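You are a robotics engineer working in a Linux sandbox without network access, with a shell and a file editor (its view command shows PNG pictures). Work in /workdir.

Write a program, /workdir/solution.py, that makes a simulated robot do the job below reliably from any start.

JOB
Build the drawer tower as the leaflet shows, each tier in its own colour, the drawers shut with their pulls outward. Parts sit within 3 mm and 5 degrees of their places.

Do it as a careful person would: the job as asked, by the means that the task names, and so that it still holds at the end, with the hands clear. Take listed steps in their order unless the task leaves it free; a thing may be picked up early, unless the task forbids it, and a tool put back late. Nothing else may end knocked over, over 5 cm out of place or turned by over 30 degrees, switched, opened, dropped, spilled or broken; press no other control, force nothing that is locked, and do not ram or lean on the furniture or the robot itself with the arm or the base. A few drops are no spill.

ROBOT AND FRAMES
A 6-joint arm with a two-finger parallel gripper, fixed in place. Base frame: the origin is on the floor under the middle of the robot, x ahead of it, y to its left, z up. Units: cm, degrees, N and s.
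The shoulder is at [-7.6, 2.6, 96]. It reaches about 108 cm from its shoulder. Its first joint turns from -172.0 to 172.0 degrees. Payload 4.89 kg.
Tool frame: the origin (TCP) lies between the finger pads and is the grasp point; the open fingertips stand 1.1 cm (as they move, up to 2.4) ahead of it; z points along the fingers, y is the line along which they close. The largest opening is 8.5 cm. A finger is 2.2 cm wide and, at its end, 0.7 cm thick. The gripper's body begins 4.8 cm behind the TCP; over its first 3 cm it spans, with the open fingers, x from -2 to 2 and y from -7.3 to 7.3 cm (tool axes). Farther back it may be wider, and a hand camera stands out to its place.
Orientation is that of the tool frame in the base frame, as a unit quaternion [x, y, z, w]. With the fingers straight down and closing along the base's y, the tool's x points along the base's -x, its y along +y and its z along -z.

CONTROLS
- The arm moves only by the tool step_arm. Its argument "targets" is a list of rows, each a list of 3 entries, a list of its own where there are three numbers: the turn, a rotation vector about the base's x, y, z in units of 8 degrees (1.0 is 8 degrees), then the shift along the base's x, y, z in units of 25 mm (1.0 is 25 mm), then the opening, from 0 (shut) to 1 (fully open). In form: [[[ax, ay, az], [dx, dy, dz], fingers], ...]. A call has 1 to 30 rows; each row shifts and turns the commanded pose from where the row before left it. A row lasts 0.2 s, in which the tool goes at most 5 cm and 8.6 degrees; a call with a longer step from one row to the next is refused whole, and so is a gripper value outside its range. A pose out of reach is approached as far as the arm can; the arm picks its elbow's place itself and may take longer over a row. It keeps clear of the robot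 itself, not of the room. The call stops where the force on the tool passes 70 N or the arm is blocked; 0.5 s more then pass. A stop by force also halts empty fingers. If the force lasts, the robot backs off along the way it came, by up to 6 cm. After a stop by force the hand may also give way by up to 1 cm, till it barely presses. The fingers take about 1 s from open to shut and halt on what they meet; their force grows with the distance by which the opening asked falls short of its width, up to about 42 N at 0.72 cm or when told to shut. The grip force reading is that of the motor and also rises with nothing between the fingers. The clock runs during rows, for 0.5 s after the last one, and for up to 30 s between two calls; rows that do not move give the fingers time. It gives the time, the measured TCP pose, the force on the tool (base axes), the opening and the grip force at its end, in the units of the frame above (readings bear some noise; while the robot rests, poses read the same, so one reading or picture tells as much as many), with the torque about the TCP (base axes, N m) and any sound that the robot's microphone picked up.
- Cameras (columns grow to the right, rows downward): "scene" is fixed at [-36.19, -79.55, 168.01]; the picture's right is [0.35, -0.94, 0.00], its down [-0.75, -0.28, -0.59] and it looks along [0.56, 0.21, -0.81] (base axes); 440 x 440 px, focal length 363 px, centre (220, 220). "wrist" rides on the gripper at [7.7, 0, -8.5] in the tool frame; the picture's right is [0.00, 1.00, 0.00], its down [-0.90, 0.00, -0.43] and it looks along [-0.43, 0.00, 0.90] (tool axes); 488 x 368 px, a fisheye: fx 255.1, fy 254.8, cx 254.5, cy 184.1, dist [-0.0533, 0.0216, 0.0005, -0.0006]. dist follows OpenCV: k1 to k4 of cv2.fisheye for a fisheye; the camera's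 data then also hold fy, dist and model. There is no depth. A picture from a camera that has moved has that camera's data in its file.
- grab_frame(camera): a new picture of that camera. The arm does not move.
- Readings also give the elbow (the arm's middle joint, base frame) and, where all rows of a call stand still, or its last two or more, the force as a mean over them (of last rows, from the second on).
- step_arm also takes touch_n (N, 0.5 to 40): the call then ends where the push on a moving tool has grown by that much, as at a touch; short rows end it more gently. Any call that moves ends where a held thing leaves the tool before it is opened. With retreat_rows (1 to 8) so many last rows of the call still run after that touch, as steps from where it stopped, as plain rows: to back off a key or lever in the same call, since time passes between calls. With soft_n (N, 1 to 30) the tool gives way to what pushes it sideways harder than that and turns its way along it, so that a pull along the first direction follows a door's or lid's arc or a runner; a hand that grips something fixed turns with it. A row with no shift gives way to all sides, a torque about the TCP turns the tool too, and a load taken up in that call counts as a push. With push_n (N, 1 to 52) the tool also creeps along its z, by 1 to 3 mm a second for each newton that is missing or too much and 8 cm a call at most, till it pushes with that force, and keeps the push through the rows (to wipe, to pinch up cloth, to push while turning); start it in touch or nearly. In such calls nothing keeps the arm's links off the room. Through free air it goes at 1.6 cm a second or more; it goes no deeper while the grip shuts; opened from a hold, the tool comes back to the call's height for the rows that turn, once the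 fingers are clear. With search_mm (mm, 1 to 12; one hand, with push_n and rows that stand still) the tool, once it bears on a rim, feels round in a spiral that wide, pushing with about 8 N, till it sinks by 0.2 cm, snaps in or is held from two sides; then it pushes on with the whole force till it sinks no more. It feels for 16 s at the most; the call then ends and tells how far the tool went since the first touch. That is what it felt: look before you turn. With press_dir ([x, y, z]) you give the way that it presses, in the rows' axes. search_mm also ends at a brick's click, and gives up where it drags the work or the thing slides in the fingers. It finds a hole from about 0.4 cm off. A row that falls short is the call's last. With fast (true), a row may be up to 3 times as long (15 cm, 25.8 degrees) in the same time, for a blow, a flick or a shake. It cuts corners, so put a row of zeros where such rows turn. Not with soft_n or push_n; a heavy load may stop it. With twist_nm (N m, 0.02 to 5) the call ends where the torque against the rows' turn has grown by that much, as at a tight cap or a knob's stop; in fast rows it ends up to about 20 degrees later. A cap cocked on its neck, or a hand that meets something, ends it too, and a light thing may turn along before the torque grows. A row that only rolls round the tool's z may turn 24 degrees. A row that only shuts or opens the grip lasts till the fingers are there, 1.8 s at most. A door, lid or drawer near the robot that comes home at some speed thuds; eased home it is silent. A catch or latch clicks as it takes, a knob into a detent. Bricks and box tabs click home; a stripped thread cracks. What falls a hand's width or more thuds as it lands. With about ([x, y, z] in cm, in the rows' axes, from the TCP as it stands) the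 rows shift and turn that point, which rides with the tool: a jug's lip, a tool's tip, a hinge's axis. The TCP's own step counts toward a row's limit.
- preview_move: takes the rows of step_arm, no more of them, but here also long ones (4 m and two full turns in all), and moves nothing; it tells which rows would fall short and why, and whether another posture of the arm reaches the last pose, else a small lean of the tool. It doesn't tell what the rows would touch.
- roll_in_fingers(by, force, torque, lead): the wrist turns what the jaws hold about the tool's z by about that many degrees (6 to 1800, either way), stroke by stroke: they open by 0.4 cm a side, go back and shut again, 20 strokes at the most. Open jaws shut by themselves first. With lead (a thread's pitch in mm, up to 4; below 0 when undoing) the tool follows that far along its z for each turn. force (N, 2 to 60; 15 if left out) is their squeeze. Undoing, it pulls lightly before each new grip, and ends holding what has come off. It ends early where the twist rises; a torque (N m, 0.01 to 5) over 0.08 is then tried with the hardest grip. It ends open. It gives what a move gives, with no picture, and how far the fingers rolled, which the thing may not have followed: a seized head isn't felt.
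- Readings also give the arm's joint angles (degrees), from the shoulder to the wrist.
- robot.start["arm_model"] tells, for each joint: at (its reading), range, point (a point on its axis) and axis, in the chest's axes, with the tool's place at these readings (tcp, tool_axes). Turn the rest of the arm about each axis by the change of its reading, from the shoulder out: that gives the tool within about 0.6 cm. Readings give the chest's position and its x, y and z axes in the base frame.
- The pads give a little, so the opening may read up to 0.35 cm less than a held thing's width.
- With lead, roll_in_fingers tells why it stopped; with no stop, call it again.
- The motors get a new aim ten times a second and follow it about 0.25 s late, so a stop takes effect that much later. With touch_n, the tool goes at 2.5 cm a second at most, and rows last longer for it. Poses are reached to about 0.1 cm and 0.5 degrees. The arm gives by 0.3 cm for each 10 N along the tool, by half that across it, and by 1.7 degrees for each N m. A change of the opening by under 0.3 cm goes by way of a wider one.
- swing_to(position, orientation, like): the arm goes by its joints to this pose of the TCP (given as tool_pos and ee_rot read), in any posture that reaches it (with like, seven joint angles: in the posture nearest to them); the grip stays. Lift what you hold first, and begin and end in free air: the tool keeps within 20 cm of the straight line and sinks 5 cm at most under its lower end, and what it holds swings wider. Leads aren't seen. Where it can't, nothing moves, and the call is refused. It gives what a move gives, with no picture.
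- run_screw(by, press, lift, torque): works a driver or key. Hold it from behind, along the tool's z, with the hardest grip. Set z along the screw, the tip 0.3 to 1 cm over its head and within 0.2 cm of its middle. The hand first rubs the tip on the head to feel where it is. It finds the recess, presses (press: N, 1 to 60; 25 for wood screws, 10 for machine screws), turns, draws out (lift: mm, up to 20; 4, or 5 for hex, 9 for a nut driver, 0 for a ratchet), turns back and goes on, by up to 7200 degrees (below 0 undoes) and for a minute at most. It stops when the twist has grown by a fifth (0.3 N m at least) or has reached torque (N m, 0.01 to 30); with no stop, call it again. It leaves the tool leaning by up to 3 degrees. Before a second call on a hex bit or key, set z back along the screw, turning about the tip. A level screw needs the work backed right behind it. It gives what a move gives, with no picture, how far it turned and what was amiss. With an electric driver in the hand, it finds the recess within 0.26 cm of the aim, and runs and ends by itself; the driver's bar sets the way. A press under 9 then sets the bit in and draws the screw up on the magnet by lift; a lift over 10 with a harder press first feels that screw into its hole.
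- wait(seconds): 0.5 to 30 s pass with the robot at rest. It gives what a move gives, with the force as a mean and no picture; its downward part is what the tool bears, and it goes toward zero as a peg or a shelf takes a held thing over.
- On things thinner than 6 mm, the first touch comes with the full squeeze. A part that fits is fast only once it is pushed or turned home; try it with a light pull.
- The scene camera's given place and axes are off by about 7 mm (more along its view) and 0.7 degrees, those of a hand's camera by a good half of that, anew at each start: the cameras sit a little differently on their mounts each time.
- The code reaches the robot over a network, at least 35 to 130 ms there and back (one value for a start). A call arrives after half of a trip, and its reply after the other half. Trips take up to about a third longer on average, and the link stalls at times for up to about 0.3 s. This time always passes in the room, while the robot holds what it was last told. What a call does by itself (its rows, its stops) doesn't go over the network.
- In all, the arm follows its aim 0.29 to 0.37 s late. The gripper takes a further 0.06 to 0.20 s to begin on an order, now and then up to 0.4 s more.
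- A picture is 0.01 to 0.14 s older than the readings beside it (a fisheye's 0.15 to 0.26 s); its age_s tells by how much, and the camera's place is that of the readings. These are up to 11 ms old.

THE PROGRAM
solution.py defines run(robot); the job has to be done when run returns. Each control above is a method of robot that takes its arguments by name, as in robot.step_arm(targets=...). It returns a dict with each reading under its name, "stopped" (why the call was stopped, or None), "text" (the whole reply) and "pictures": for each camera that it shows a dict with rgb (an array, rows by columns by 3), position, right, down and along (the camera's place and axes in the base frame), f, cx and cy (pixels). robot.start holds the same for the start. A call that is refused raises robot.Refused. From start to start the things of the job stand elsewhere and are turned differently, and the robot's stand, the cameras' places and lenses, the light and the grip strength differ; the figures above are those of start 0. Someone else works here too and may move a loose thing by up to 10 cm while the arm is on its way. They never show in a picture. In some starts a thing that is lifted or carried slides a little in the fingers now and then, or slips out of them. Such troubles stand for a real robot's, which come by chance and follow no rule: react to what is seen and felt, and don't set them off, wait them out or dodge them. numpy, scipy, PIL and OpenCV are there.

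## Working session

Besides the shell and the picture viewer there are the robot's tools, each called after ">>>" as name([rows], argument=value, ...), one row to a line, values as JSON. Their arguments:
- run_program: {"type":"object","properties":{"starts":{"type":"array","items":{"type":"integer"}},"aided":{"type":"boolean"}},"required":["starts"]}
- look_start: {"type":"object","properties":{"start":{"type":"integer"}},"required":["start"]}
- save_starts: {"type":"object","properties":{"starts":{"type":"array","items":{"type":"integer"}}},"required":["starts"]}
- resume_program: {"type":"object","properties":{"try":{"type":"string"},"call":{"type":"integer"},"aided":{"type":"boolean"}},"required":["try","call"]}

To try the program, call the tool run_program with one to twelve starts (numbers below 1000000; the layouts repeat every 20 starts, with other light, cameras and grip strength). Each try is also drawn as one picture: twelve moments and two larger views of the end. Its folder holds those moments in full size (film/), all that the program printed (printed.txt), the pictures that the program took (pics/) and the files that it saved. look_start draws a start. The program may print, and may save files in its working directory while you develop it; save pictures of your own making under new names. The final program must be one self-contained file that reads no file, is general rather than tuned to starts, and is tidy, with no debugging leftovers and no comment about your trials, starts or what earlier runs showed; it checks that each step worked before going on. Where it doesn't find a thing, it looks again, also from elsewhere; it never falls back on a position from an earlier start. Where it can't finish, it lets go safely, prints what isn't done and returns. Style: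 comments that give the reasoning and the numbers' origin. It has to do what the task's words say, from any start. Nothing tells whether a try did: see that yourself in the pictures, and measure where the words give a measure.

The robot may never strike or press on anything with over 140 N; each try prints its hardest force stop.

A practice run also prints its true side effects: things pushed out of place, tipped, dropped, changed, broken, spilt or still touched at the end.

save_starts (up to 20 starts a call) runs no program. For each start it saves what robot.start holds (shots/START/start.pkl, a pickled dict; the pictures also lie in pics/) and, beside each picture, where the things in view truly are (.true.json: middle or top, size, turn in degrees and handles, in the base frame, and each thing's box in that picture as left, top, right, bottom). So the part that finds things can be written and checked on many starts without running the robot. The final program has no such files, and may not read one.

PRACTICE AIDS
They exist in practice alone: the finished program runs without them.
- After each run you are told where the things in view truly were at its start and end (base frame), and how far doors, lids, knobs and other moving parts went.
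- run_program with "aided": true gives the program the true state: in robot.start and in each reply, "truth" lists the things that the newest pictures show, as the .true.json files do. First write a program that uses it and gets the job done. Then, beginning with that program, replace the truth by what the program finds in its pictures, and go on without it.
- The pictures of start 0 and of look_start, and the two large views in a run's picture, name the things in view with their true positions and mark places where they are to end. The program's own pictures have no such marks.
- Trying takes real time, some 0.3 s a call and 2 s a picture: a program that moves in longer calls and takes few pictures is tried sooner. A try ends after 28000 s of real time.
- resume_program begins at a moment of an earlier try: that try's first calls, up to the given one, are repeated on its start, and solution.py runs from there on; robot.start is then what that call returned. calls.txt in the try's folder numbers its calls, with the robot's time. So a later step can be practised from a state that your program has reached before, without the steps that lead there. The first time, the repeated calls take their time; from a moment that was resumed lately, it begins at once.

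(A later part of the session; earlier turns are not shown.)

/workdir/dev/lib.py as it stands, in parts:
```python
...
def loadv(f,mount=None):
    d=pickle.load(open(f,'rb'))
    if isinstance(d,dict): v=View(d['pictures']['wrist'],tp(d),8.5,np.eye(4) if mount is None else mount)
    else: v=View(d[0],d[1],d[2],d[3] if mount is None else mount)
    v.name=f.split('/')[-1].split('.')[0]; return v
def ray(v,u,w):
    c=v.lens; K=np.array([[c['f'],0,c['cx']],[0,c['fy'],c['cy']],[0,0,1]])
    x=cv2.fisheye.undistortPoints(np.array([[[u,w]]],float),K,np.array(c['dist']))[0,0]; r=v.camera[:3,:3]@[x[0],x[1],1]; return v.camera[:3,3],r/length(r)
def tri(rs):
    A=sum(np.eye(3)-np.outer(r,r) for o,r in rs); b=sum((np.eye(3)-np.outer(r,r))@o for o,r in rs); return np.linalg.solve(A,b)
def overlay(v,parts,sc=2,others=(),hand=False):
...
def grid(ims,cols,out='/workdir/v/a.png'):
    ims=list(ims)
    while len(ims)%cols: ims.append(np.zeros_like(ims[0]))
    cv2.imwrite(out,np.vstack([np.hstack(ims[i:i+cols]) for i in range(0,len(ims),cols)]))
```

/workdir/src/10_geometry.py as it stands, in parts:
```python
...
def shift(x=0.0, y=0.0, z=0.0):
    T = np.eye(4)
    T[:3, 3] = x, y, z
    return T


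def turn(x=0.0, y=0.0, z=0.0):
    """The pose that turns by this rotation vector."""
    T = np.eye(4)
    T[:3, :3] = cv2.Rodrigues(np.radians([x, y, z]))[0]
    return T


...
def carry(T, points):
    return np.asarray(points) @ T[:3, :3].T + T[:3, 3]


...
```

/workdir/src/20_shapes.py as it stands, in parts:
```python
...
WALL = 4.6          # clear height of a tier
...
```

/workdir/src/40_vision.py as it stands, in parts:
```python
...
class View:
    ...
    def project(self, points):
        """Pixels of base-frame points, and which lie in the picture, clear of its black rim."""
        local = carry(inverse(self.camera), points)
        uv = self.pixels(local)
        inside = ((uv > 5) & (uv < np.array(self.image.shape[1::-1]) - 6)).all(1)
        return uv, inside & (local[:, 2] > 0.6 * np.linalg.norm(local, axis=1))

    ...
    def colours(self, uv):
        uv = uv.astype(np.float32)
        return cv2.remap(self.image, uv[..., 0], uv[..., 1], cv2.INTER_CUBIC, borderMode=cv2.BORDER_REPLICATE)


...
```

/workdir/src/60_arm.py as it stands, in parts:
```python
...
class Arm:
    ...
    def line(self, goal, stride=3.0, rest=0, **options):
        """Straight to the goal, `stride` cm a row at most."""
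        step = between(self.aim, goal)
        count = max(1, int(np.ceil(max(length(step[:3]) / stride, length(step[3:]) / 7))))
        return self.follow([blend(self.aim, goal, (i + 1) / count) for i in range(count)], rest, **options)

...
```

>>> run_program(starts=[4])

```text
start 4: the program ran to its end; ended at 41 s after 21 calls; force stops 0; side effects: none; picture: runs/008_start4/film.png
truly, at the start (base frame, cm): tower base middle [44.1, -29.0, 77.8], turned 174.0 degrees; side panel middle [71.6, -60.9, 78.6], turned -178.0 degrees; side panel middle [68.0, -61.1, 78.6], turned -178.0 degrees; wide drawer middle [65.4, -3.8, 77.6], turned -3.0 degrees; divider middle [50.2, -61.6, 77.3], turned -178.0 degrees; divider middle [47.2, -61.7, 77.3], turned -178.0 degrees; deck middle [49.0, 10.4, 78.2], turned -3.0 degrees; side panel middle [64.4, -61.2, 78.6], turned -178.0 degrees; side panel middle [60.8, -61.3, 78.6], turned -178.0 degrees; small drawer middle [57.7, -17.6, 77.1], turned -89.0 degrees; small drawer middle [71.5, -25.8, 77.1], turned 2.0 degrees; deck middle [66.2, 9.4, 78.2], turned -3.0 degrees; side panel middle [57.2, -61.4, 78.6], turned -178.0 degrees; side panel middle [53.6, -61.5, 78.6], turned -178.0 degrees; small drawer middle [52.1, -48.9, 77.6], turned -178.0 degrees; small drawer middle [43.5, -49.2, 77.6], turned -178.0 degrees
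truly, at the end (base frame, cm): tower base middle [44.1, -29.0, 77.8], turned 174.0 degrees; side panel middle [71.6, -60.9, 78.6], turned -178.0 degrees; side panel middle [68.0, -61.1, 78.6], turned -178.0 degrees; wide drawer middle [65.4, -3.8, 77.6], turned -3.0 degrees; divider middle [50.2, -61.6, 77.3], turned -178.0 degrees; divider middle [47.2, -61.7, 77.3], turned -178.0 degrees; deck middle [49.0, 10.4, 78.2], turned -3.0 degrees; side panel middle [64.4, -61.2, 78.6], turned -178.0 degrees; side panel middle [60.8, -61.3, 78.6], turned -178.0 degrees; small drawer middle [57.7, -17.6, 77.1], turned -89.0 degrees; small drawer middle [71.5, -25.8, 77.1], turned 2.0 degrees; deck middle [66.2, 9.4, 78.2], turned -3.0 degrees; side panel middle [57.2, -61.4, 78.6], turned -178.0 degrees; side panel middle [53.6, -61.5, 78.6], turned -178.0 degrees; small drawer middle [52.1, -48.9, 77.6], turned -178.0 degrees; small drawer middle [43.5, -49.2, 77.6], turned -178.0 degrees
45 100 would fall short: row 10, 11, 12, 13, 14, 15, 16, 17, 18, 19, 20, 21, 22 (row 10: the arm would meet the robot's body; short by 1.3 cm and 2.0 degrees; another posture of the arm reaches the last pose)
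55 85 would fall short: row 10, 11, 12, 13, 14, 15, 16, 17, 18, 19, 20, 21, 22 (row 10: the arm would meet the robot's body; short by 1.3 cm and 1.0 degrees; no clear posture reaches the last pose from here; it does with the tool turned by [-5.0, -30.0, 0.0] degrees about the base axes)
55 108 would fall short: row 12, 13, 14, 15, 16, 17, 18, 19, 20, 21, 22 (row 12: the arm would meet the robot's body; short by 3.5 cm and 4.0 degrees; another posture of the arm reaches the last pose)
70 85 would fall short: row 12, 13, 14, 15, 16, 17, 18, 19, 20, 21, 22 (row 12: the arm would meet the robot's body; short by 1.7 cm and 1.0 degrees; no clear posture reaches the last pose from here; it does with the tool turned by [9.0, -12.0, 0.0] degrees about the base axes)
70 108 would fall short: row 11, 12, 13, 14, 15, 16, 17, 18, 19, 20, 21, 22 (row 11: the arm would meet the robot's body; short by 0.5 cm and 0.0 degrees; no clear posture reaches the last pose from here; it does with the tool turned by [-18.0, 24.0, 0.0] degrees about the base axes)
85 85 every row is in reach
```

```bash
cd /workdir; cat > dev/t2.py <<'E'
from lib import *
grid([overlay(loadv(f),[],1)[::-1,::-1] for f in sorted(glob.glob(sorted(glob.glob('runs/*_start4'))[-1]+'/v*.pk'))],3)
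E
python3 dev/t2.py
```

```text
(no output)
```

View /workdir/v/a.png

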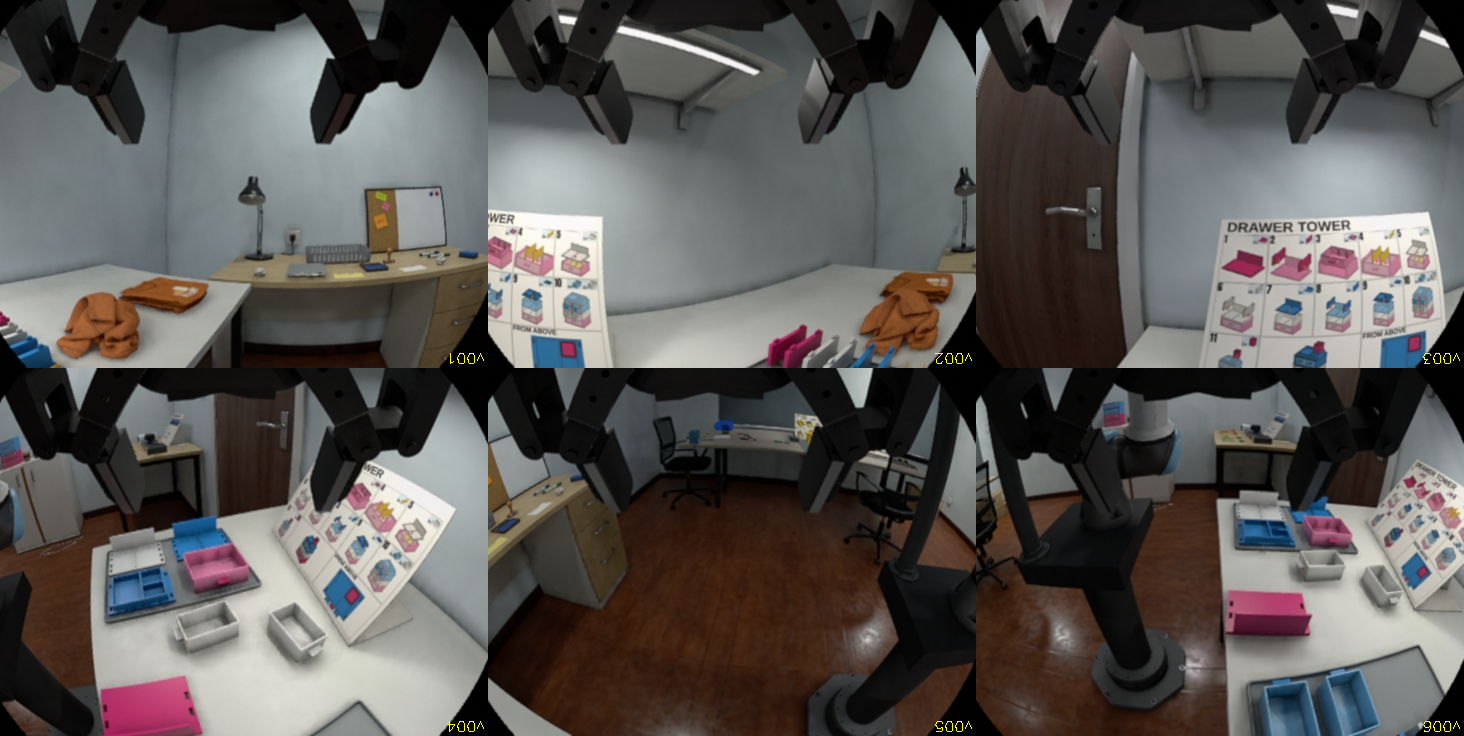

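```bash
cd /workdir
cat > dev/t2.py <<'E'
from lib import *
fs=sorted(glob.glob('runs/008_start4/v*.pk'))
V=[loadv(f) for f in fs]
grid([overlay(v,[],2)[::-1,::-1][:400] for v in V[1:3]],2)
def R(i,u,w): return ray(V[i],487-u,367-w)
print('bracket',tri([R(1,681-488,101),R(2,1432-976,101)]))
print('lightend',R(1,758-488,72))
for z in (128,131,135,140):
    for n,(i,u,w) in dict(corner=(1,783-488,63),back=(1,723-488,110),back2=(2,1150-976,82),front=(1,690-488,18),side=(0,20,72)).items():
        o,r=R(i,u,w); print(z,n,o+r*(z-o[2])/r[2],end=' ')
    print()
for n,(i,u,w) in dict(tback=(1,700-488,297),tfront=(5,1220-976,600-368)).items():
    o,r=R(i,u,w); print(n,o+r*(75-o[2])/r[2])
E
python3 dev/t2.py
```

```text
bracket [106.29 -56.75 132.31]
lightend (array([ 46.44, -28.19, 103.58]), array([ 0.61, -0.61,  0.51]))
128 corner [ 70.58 -58.37 128.  ] 128 back [ 95.8  -63.73 128.  ] 128 back2 [ 98.63  19.73 128.  ] 128 front [ 69.92 -39.72 128.  ] 128 side [ 65.66 -65.54 128.  ] 
131 corner [ 73.54 -62.08 131.  ] 131 back [101.86 -68.09 131.  ] 131 back2 [103.98  21.63 131.  ] 131 front [ 72.81 -41.14 131.  ] 131 side [ 71.45 -67.74 131.  ] 
135 corner [ 77.49 -67.02 135.  ] 135 back [109.95 -73.91 135.  ] 135 back2 [111.11  24.16 135.  ] 135 front [ 76.66 -43.02 135.  ] 135 side [ 79.17 -70.67 135.  ] 
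140 corner [ 82.44 -73.2  140.  ] 140 back [120.06 -81.19 140.  ] 140 back2 [120.03  27.32 140.  ] 140 front [ 81.46 -45.38 140.  ] 140 side [ 88.81 -74.34 140.  ] 
tback [112.23 -66.96  75.  ]
tfront [ 35.7  -25.42  75.  ]
```

View /workdir/v/a.png

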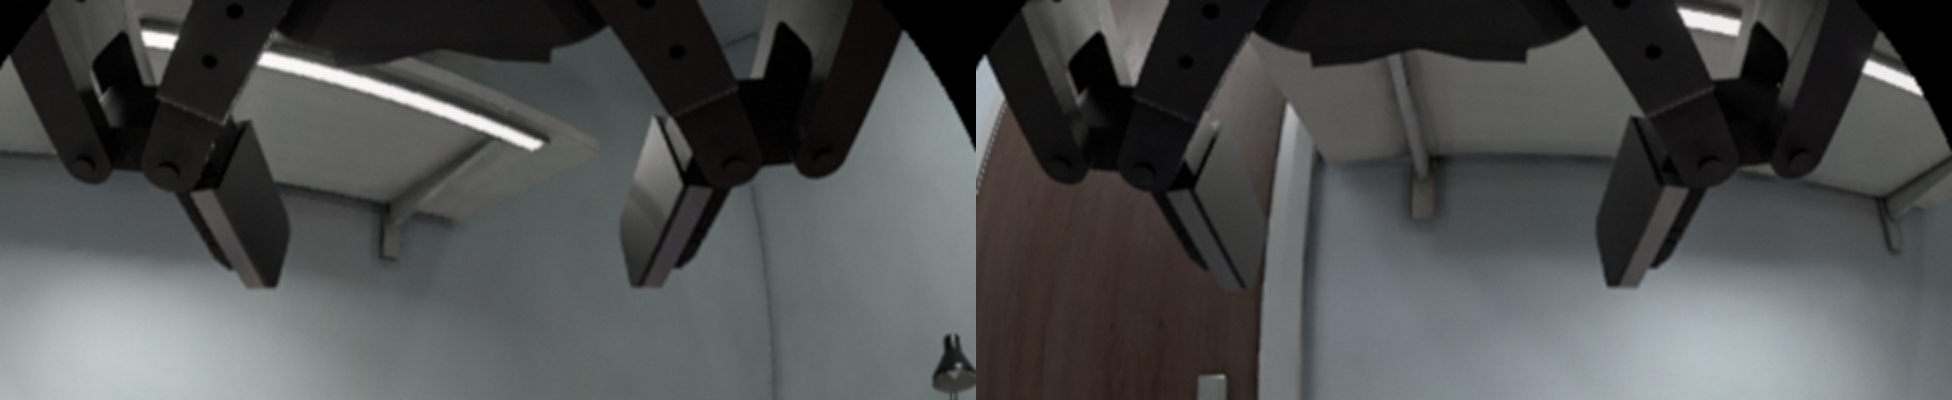

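```bash
cd /workdir
cat > dev/t2.py <<'E'
from lib import *
bl=np.array([64.4,-65.01,75]);br=np.array([40.04,-98.55,75])
L=shift(*(bl+br)/2)@turn(z=np.degrees(np.arctan2(*(br-bl)[1::-1])))
v=loadv('runs/003_start1/l0.pkl'); s=20
a,b=np.meshgrid(np.arange(-23*s,23*s)/s,np.arange(31*s,-s,-1)/s)
P=carry(L,np.stack([a,b*.5,b*.866],-1).reshape(-1,3)); uv=v.project(P)[0].reshape(*a.shape,2)
im=(v.colours(uv)[...,::-1]*255).clip(0,255).astype(np.uint8).copy()
for x in range(-20,21,5): cv2.putText(im,str(x),((x+23)*s,12),0,.45,(0,0,255)); cv2.line(im,((x+23)*s,0),((x+23)*s,640),(0,200,0))
for y in range(0,31,5): cv2.putText(im,str(y),(0,(31-y)*s),0,.45,(0,0,255)); cv2.line(im,(0,(31-y)*s),(920,(31-y)*s),(0,200,0))
cv2.imwrite('v/a.png',im)
E
python3 dev/t2.py
```

```text
(no output)
```

View /workdir/v/a.png

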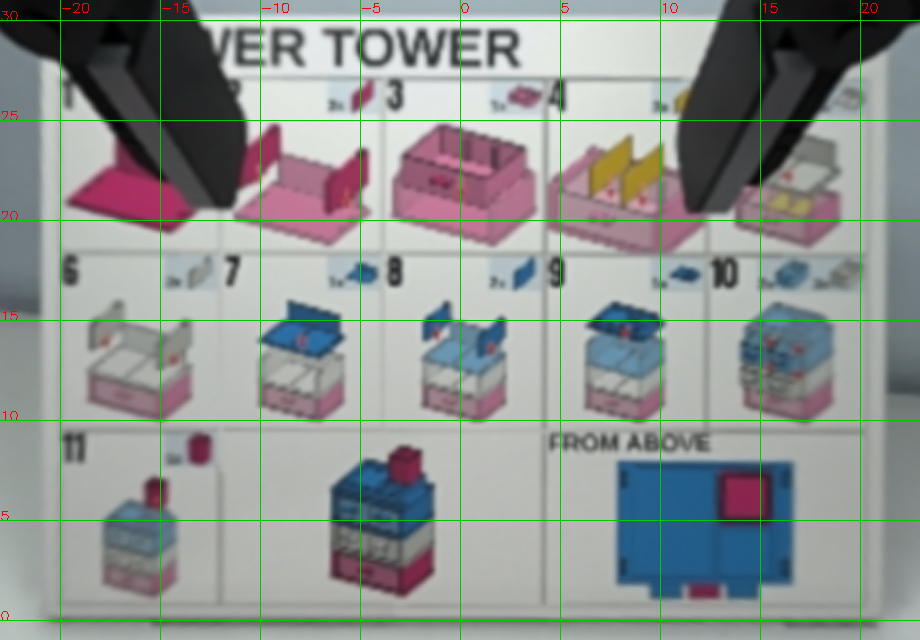

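```bash
cd /workdir && ls -la . src dev runs
```

```text
.:
total 84
drwxr-xr-x  9 agent agent  4096 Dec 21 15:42 .
drwxr-xr-x 22 root  root   4096 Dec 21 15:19 ..
drwxr-xr-x  2 agent agent  4096 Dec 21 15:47 dev
-rw-r--r--  1 agent agent   559 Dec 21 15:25 g.py
-rw-r--r--  1 agent agent   689 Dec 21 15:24 mont.py
drwxr-xr-x  2 agent agent  4096 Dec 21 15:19 pics
drwxr-xr-x 12 agent agent  4096 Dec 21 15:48 runs
drwxr-xr-x 22 agent agent  4096 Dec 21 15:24 shots
-rw-r--r--  1 agent agent 32663 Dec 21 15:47 solution.py
drwxr-xr-x  2 agent agent  4096 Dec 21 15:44 src
drwxr-xr-x  3 agent agent  4096 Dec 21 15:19 start0
-rw-r--r--  1 agent agent   956 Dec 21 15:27 tab.py
drwxr-xr-x  2 agent agent  4096 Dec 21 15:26 v

dev:
total 148
drwxr-xr-x 2 agent agent  4096 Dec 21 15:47 .
drwxr-xr-x 9 agent agent  4096 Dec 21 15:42 ..
-rw-r--r-- 1 agent agent  1843 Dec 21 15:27 base.py
-rw-r--r-- 1 agent agent   676 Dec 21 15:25 e1.py
-rw-r--r-- 1 agent agent  1520 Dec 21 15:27 e2.py
-rw-r--r-- 1 agent agent   925 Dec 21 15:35 e3.py
-rw-r--r-- 1 agent agent  1322 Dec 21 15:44 e4.py
-rw-r--r-- 1 agent agent  1731 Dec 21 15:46 e5.py
-rw-r--r-- 1 agent agent   899 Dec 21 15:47 e6.py
-rw-r--r-- 1 agent agent 29506 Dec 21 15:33 fit0.pk
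-rw-r--r-- 1 agent agent 33325 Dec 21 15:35 fit1.pk
-rw-r--r-- 1 agent agent  1135 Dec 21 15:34 fit2.py
-rw-r--r-- 1 agent agent   854 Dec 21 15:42 fit3.py
-rw-r--r-- 1 agent agent 10735 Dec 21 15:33 fitdims.py
-rw-r--r-- 1 agent agent   284 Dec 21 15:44 hook.py
-rw-r--r-- 1 agent agent  2025 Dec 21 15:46 lib.py
-rw-r--r-- 1 agent agent   923 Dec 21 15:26 mont.py
-rw-r--r-- 1 agent agent  1345 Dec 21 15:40 rect.py
-rw-r--r-- 1 agent agent  1526 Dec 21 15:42 t1.py
-rw-r--r-- 1 agent agent   700 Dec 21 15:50 t2.py

runs:
total 48
drwxr-xr-x 12 agent agent 4096 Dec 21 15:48 .
drwxr-xr-x  9 agent agent 4096 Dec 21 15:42 ..
drwxr-xr-x  3 agent agent 4096 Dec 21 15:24 002_start1
drwxr-xr-x  4 agent agent 4096 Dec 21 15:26 003_start1
drwxr-xr-x  4 agent agent 4096 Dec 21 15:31 004_start19
drwxr-xr-x  4 agent agent 4096 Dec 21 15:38 005_start19
drwxr-xr-x  4 agent agent 4096 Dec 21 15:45 006_start0
drwxr-xr-x  4 agent agent 4096 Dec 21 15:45 006_start4
drwxr-xr-x  4 agent agent 4096 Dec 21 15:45 006_start9
drwxr-xr-x  4 agent agent 4096 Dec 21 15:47 007_start4
drwxr-xr-x  4 agent agent 4096 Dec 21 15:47 007_start9
drwxr-xr-x  4 agent agent 4096 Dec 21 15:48 008_start4

src:
total 48
drwxr-xr-x 2 agent agent  4096 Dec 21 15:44 .
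drwxr-xr-x 9 agent agent  4096 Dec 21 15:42 ..
-rw-r--r-- 1 agent agent  3552 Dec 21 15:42 10_geometry.py
-rw-r--r-- 1 agent agent  7046 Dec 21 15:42 20_shapes.py
-rw-r--r-- 1 agent agent  4604 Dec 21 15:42 30_robot_model.py
-rw-r--r-- 1 agent agent 13250 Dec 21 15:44 40_vision.py
-rw-r--r-- 1 agent agent  3028 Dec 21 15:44 60_arm.py
```

```bash
cd /workdir && cat src/10_geometry.py src/20_shapes.py
```

```text
import itertools

import cv2
import numpy as np
from scipy.spatial import cKDTree
from scipy.spatial.transform import Rotation


class Trouble(Exception):
    """A step did not work out; the text says what was seen or felt."""


# ---------------------------------------------------------------------------
# Poses are 4 x 4 matrices, lengths are in cm and angles in degrees.
# ---------------------------------------------------------------------------

def shift(x=0.0, y=0.0, z=0.0):
    T = np.eye(4)
    T[:3, 3] = x, y, z
    return T


def turn(x=0.0, y=0.0, z=0.0):
    """The pose that turns by this rotation vector."""
    T = np.eye(4)
    T[:3, :3] = cv2.Rodrigues(np.radians([x, y, z]))[0]
    return T


def inverse(T):
    out = np.eye(4)
    out[:3, :3] = T[:3, :3].T
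    out[:3, 3] = -T[:3, 3] @ T[:3, :3]
    return out


def carry(T, points):
    return np.asarray(points) @ T[:3, :3].T + T[:3, 3]


def twist(six):
    return shift(*six[:3]) @ turn(*six[3:])


def untwist(T):
    return np.r_[T[:3, 3], Rotation.from_matrix(T[:3, :3]).as_rotvec(degrees=True)]


def between(A, B):
    """Shift and turn, both in the base's axes, that lead from pose A to pose B."""
    return np.r_[B[:3, 3] - A[:3, 3], untwist(B @ inverse(A))[3:]]


def blend(A, B, share):
    step = between(A, B) * share
    return shift(*(A[:3, 3] + step[:3])) @ turn(*step[3:]) @ shift(*-A[:3, 3]) @ A


def yaw_of(T):
    return np.degrees(np.arctan2(T[1, 0], T[0, 0]))


def tilt_of(T):
    return np.degrees(np.arccos(np.clip(T[2, 2], -1, 1)))


def wrap(angle):
    return (angle + 180) % 360 - 180


def length(v):
    return float(np.linalg.norm(v))


def pointing(heading, lean=0.0):
    """Tool pointing down, its camera looking toward `heading`; the fingers lean that way too."""
    return turn(z=heading) @ turn(y=180 - lean)


def ray_blocked(eye, points, boxes):
    """For each point: does one of the boxes (n x 2 x 3: low, high corner) hide it from the eye?"""
    rays = points - eye
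    rays[np.abs(rays) < 1e-9] = 1e-9
    near, far = np.zeros((len(points), len(boxes))), np.ones((len(points), len(boxes)))
    for a in range(3):
        t0, t1 = ((boxes[:, side, a] - eye[a]) / rays[:, a, None] for side in (0, 1))
        near, far = np.maximum(near, np.minimum(t0, t1)), np.minimum(far, np.maximum(t0, t1))
    return (near < far).any(1)


def box_distance(points, boxes):
    """Distance of each point from the nearest box, negative inside it."""
    over = np.abs(points[:, None] - boxes.mean(1)) - (boxes[:, 1] - boxes[:, 0]) / 2
    return (np.linalg.norm(np.maximum(over, 0), axis=2) + np.minimum(over.max(2), 0)).min(1)


def balls_in(boxes, largest):
    """Balls (x, y, z, radius) that line the boxes, for collision checks."""
    out = []
    for low, high in boxes:
        radius = min(largest, (high - low).min() / 2)
        counts = np.ceil((high - low - 2 * radius) / (1.5 * largest) - 1e-6).astype(int) + 1
        index = np.indices(counts).reshape(3, -1).T
        index = index[((index == 0) | (index == counts - 1)).any(1)]
        centres = low + radius + index / np.maximum(counts - 1, 1) * (high - low - 2 * radius)
        out.append(np.c_[centres, np.full(len(centres), radius)])
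    return np.vstack(out)


def mirrored(boxes, axis):
    """The boxes (x0, x1, y0, y1, z0, z1) and their mirror images along an axis."""
    out = []
    for box in boxes:
        image = list(box)
        image[2 * axis:2 * axis + 2] = -box[2 * axis + 1], -box[2 * axis]
        out += [tuple(box), tuple(image)]
    return out


# ---------------------------------------------------------------------------
# The kit. Sizes were measured by fitting these models to close pictures from
# many sides. Each part's x runs across the tower, y to its back and z up.
# ---------------------------------------------------------------------------

class Shape:
    """A solid made of boxes, less `cut`, plus `extra`, with points along its edges."""

    SPACING = 0.3

    def __init__(self, solid, cut=(), extra=()):
        spans = np.array([*solid, *cut, *extra], float).reshape(-1, 3, 2)
        self.grid = [np.unique(spans[:, a].round(3)) for a in range(3)]
        cells = np.stack(np.meshgrid(*[(g[1:] + g[:-1]) / 2 for g in self.grid], indexing="ij"), -1)
        self.filled = np.zeros(cells.shape[:3], bool)
        for i, span in enumerate(spans):
            inside = ((cells > span[:, 0]) & (cells < span[:, 1])).all(-1)
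            self.filled[inside] = not len(solid) <= i < len(solid) + len(cut)
        self.boxes = self._merge_cells()
        self.low, self.high = self.boxes[:, 0].min(0), self.boxes[:, 1].max(0)
        self.middle, self.radius = (self.low + self.high) / 2, length(self.high - self.low) / 2
        self.corners = np.array(list(itertools.product(*zip(self.low, self.high))))
        self.balls = balls_in([(self.low, self.high)], 0.7)
        self._trace_edges()
        self._spot_faces()

    def _merge_cells(self):
        left, boxes = self.filled.copy(), []
        while left.any():
            low = np.argwhere(left)[0]
            high = low + 1
            for a in range(3):
                step = np.eye(3, dtype=int)[a]
                while high[a] < left.shape[a] and self.filled[tuple(map(slice, low, high + step))].all():
                    high = high + step
            left[tuple(map(slice, low, high))] = False
            boxes.append([[self.grid[a][end[a]] for a in range(3)] for end in (low, high)])
        return np.array(boxes)

    def _trace_edges(self):
        """A grid line is an outer edge where one of its four cells is filled, an inner one with three."""
        rows, padded = [], np.pad(self.filled, 1)
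        for a in range(3):
            b, c = (a + 1) % 3, (a + 2) % 3
            cells = padded.transpose(a, b, c)[1:-1]
            for j, k in itertools.product(range(len(self.grid[b])), range(len(self.grid[c]))):
                first = 0
                for four, run in itertools.groupby(map(tuple, cells[:, j:j + 2, k:k + 2].reshape(-1, 4))):
                    last = first + len(list(run))
                    begin, end = self.grid[a][first] + 0.1, self.grid[a][last] - 0.1   # corners are blurred
                    first = last
                    if sum(four) not in (1, 3) or end - begin < 0.15:
                        continue
                    outer = sum(four) == 1
                    odd = four.index(outer)
                    point, outward = np.zeros(3), np.zeros(3)
                    point[[b, c]] = self.grid[b][j], self.grid[c][k]
                    outward[[b, c]] = (np.array([odd // 2, odd % 2]) * 2 - 1) * (-1 if outer else 1)
                    count = max(1, int((end - begin) / self.SPACING))
                    for i in range(count):
                        point[a] = begin + (i + 0.5) / count * (end - begin)
                        rows.append([*point, *np.eye(3)[a], *outward, outer, a * 10000 + j * 100 + k])
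        rows = np.array(rows)
        self.points, self.along, self.outward = rows[:, :3], rows[:, 3:6], rows[:, 6:9]
        self.outer, self.line = rows[:, 9] > 0, rows[:, 10]

    def _spot_faces(self):
        """Points just off the surface, to read the part's colour at."""
        spots = []
        for low, high in self.boxes:
            counts = np.maximum(1, ((high - low) / 1.2).astype(int))
            for a, side in itertools.product(range(3), (0, 1)):
                axes = [low[i] + (np.arange(counts[i]) + 0.5) / counts[i] * (high - low)[i] for i in range(3)]
                axes[a] = [high[a] + 0.02 if side else low[a] - 0.02]
                spots += itertools.product(*axes)
        spots = np.array(spots)
        self.spots = spots[box_distance(spots, self.boxes) > 0.01]


TABLE = 75.0        # height of the table's top
TRAY = 0.5          # the floor of the kit's trays lies this much higher
PLATE = 0.7         # thickness of base, decks and top
FEET = 0.2          # under the base
WALL = 4.6          # clear height of a tier
TIER = PLATE + WALL
SIDE_X = 6.56       # middle of the side panels' slots
GROOVE_X = 2.0      # middle of the wide drawer's grooves


def slots(*middles):
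    return mirrored(mirrored([(6.26, 6.86, y - 0.655, y + 0.655, -1, 1) for y in middles], 0), 1)


def drawer(half, extra=()):
    """Origin under the middle of the box; the pull points to -y."""
    return Shape([(-half, half, -4.65, 4.65, 0, 4.13), (-1.27, 1.27, -5.97, -4.65, 2.28, 2.67)],
                 [(0.22 - half, half - 0.22, -4.43, 4.43, 0.26, 5)], extra)


FLOOR = (-7.15, 7.15, -5, 5, 0, PLATE)
BACK = (-6.02, 6.02, 4.63, 5, PLATE, TIER - 0.02)
RIBS = mirrored(mirrored([(x - 0.1, x + 0.1, 4.0, 4.43, 0.26, 3.35)
                          for x in (GROOVE_X - 0.32, GROOVE_X + 0.32)], 0), 1)
SHAPES = {
    "base": Shape([FLOOR, BACK], slots(1.4)),
    "deck": Shape([FLOOR, BACK, (-0.1, 0.1, -4.3, 4.63, PLATE, 1.0)], slots(1.4, 3.6)),
    "top": Shape([FLOOR, (-5.82, 5.82, -4.61, 4.61, PLATE, 2.32)],
                 slots(3.6) + [(-5.5, 0.69, -4.3, 4.3, PLATE, 3), (1.03, 5.5, -4.3, -0.46, PLATE, 3),
                               (1.03, 5.5, -0.12, 4.3, PLATE, 3)]),
    # A side's origin lies under its body, between the lower tabs.
    "side": Shape([(-0.435, 0.435, -4.96, 4.96, 0, WALL - 0.02)]
                  + mirrored([(-0.18, 0.18, 2.98, 4.22, WALL - 0.02, WALL + 0.68),
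                              (-0.18, 0.18, 0.78, 2.02, -0.68, 0)], 1)),
    "divider": Shape([(-0.125, 0.125, -4.3, 4.3, 0, 3.68)]),
    "wide drawer": drawer(5.95, RIBS),
    "small drawer": drawer(2.865),
    "cup": Shape([(-2.03, 2.03, -2.03, 2.03, 0, 6.1)], [(-1.83, 1.83, -1.83, 1.83, 0.25, 7)]),
}

# What the kit holds, in the order in which it is looked for: large and plain to see first.
KIT = [("base", "pink", 1), ("deck", "blue", 1), ("deck", "white", 1), ("top", "blue", 1),
       ("wide drawer", "pink", 1), ("small drawer", "blue", 2), ("small drawer", "white", 2),
       ("cup", "pink", 1), ("side", "pink", 2), ("side", "blue", 2), ("side", "white", 2),
       ("divider", "yellow", 2)]

# Turns about z that leave a part looking and fitting the same.
ALIKE = {"side": (0, 180), "divider": (0, 180), "cup": (0, 90, 180, 270)}


class Part:
    def __init__(self, kind, colour, pose):
        self.kind, self.colour, self.shape, self.pose = kind, colour, SHAPES[kind], pose

    def __str__(self):
        return f"{self.colour} {self.kind}"

    @property
    def middle(self):
        return carry(self.pose, self.shape.middle)

    def at(self, pose):
        return Part(self.kind, self.colour, pose)
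```

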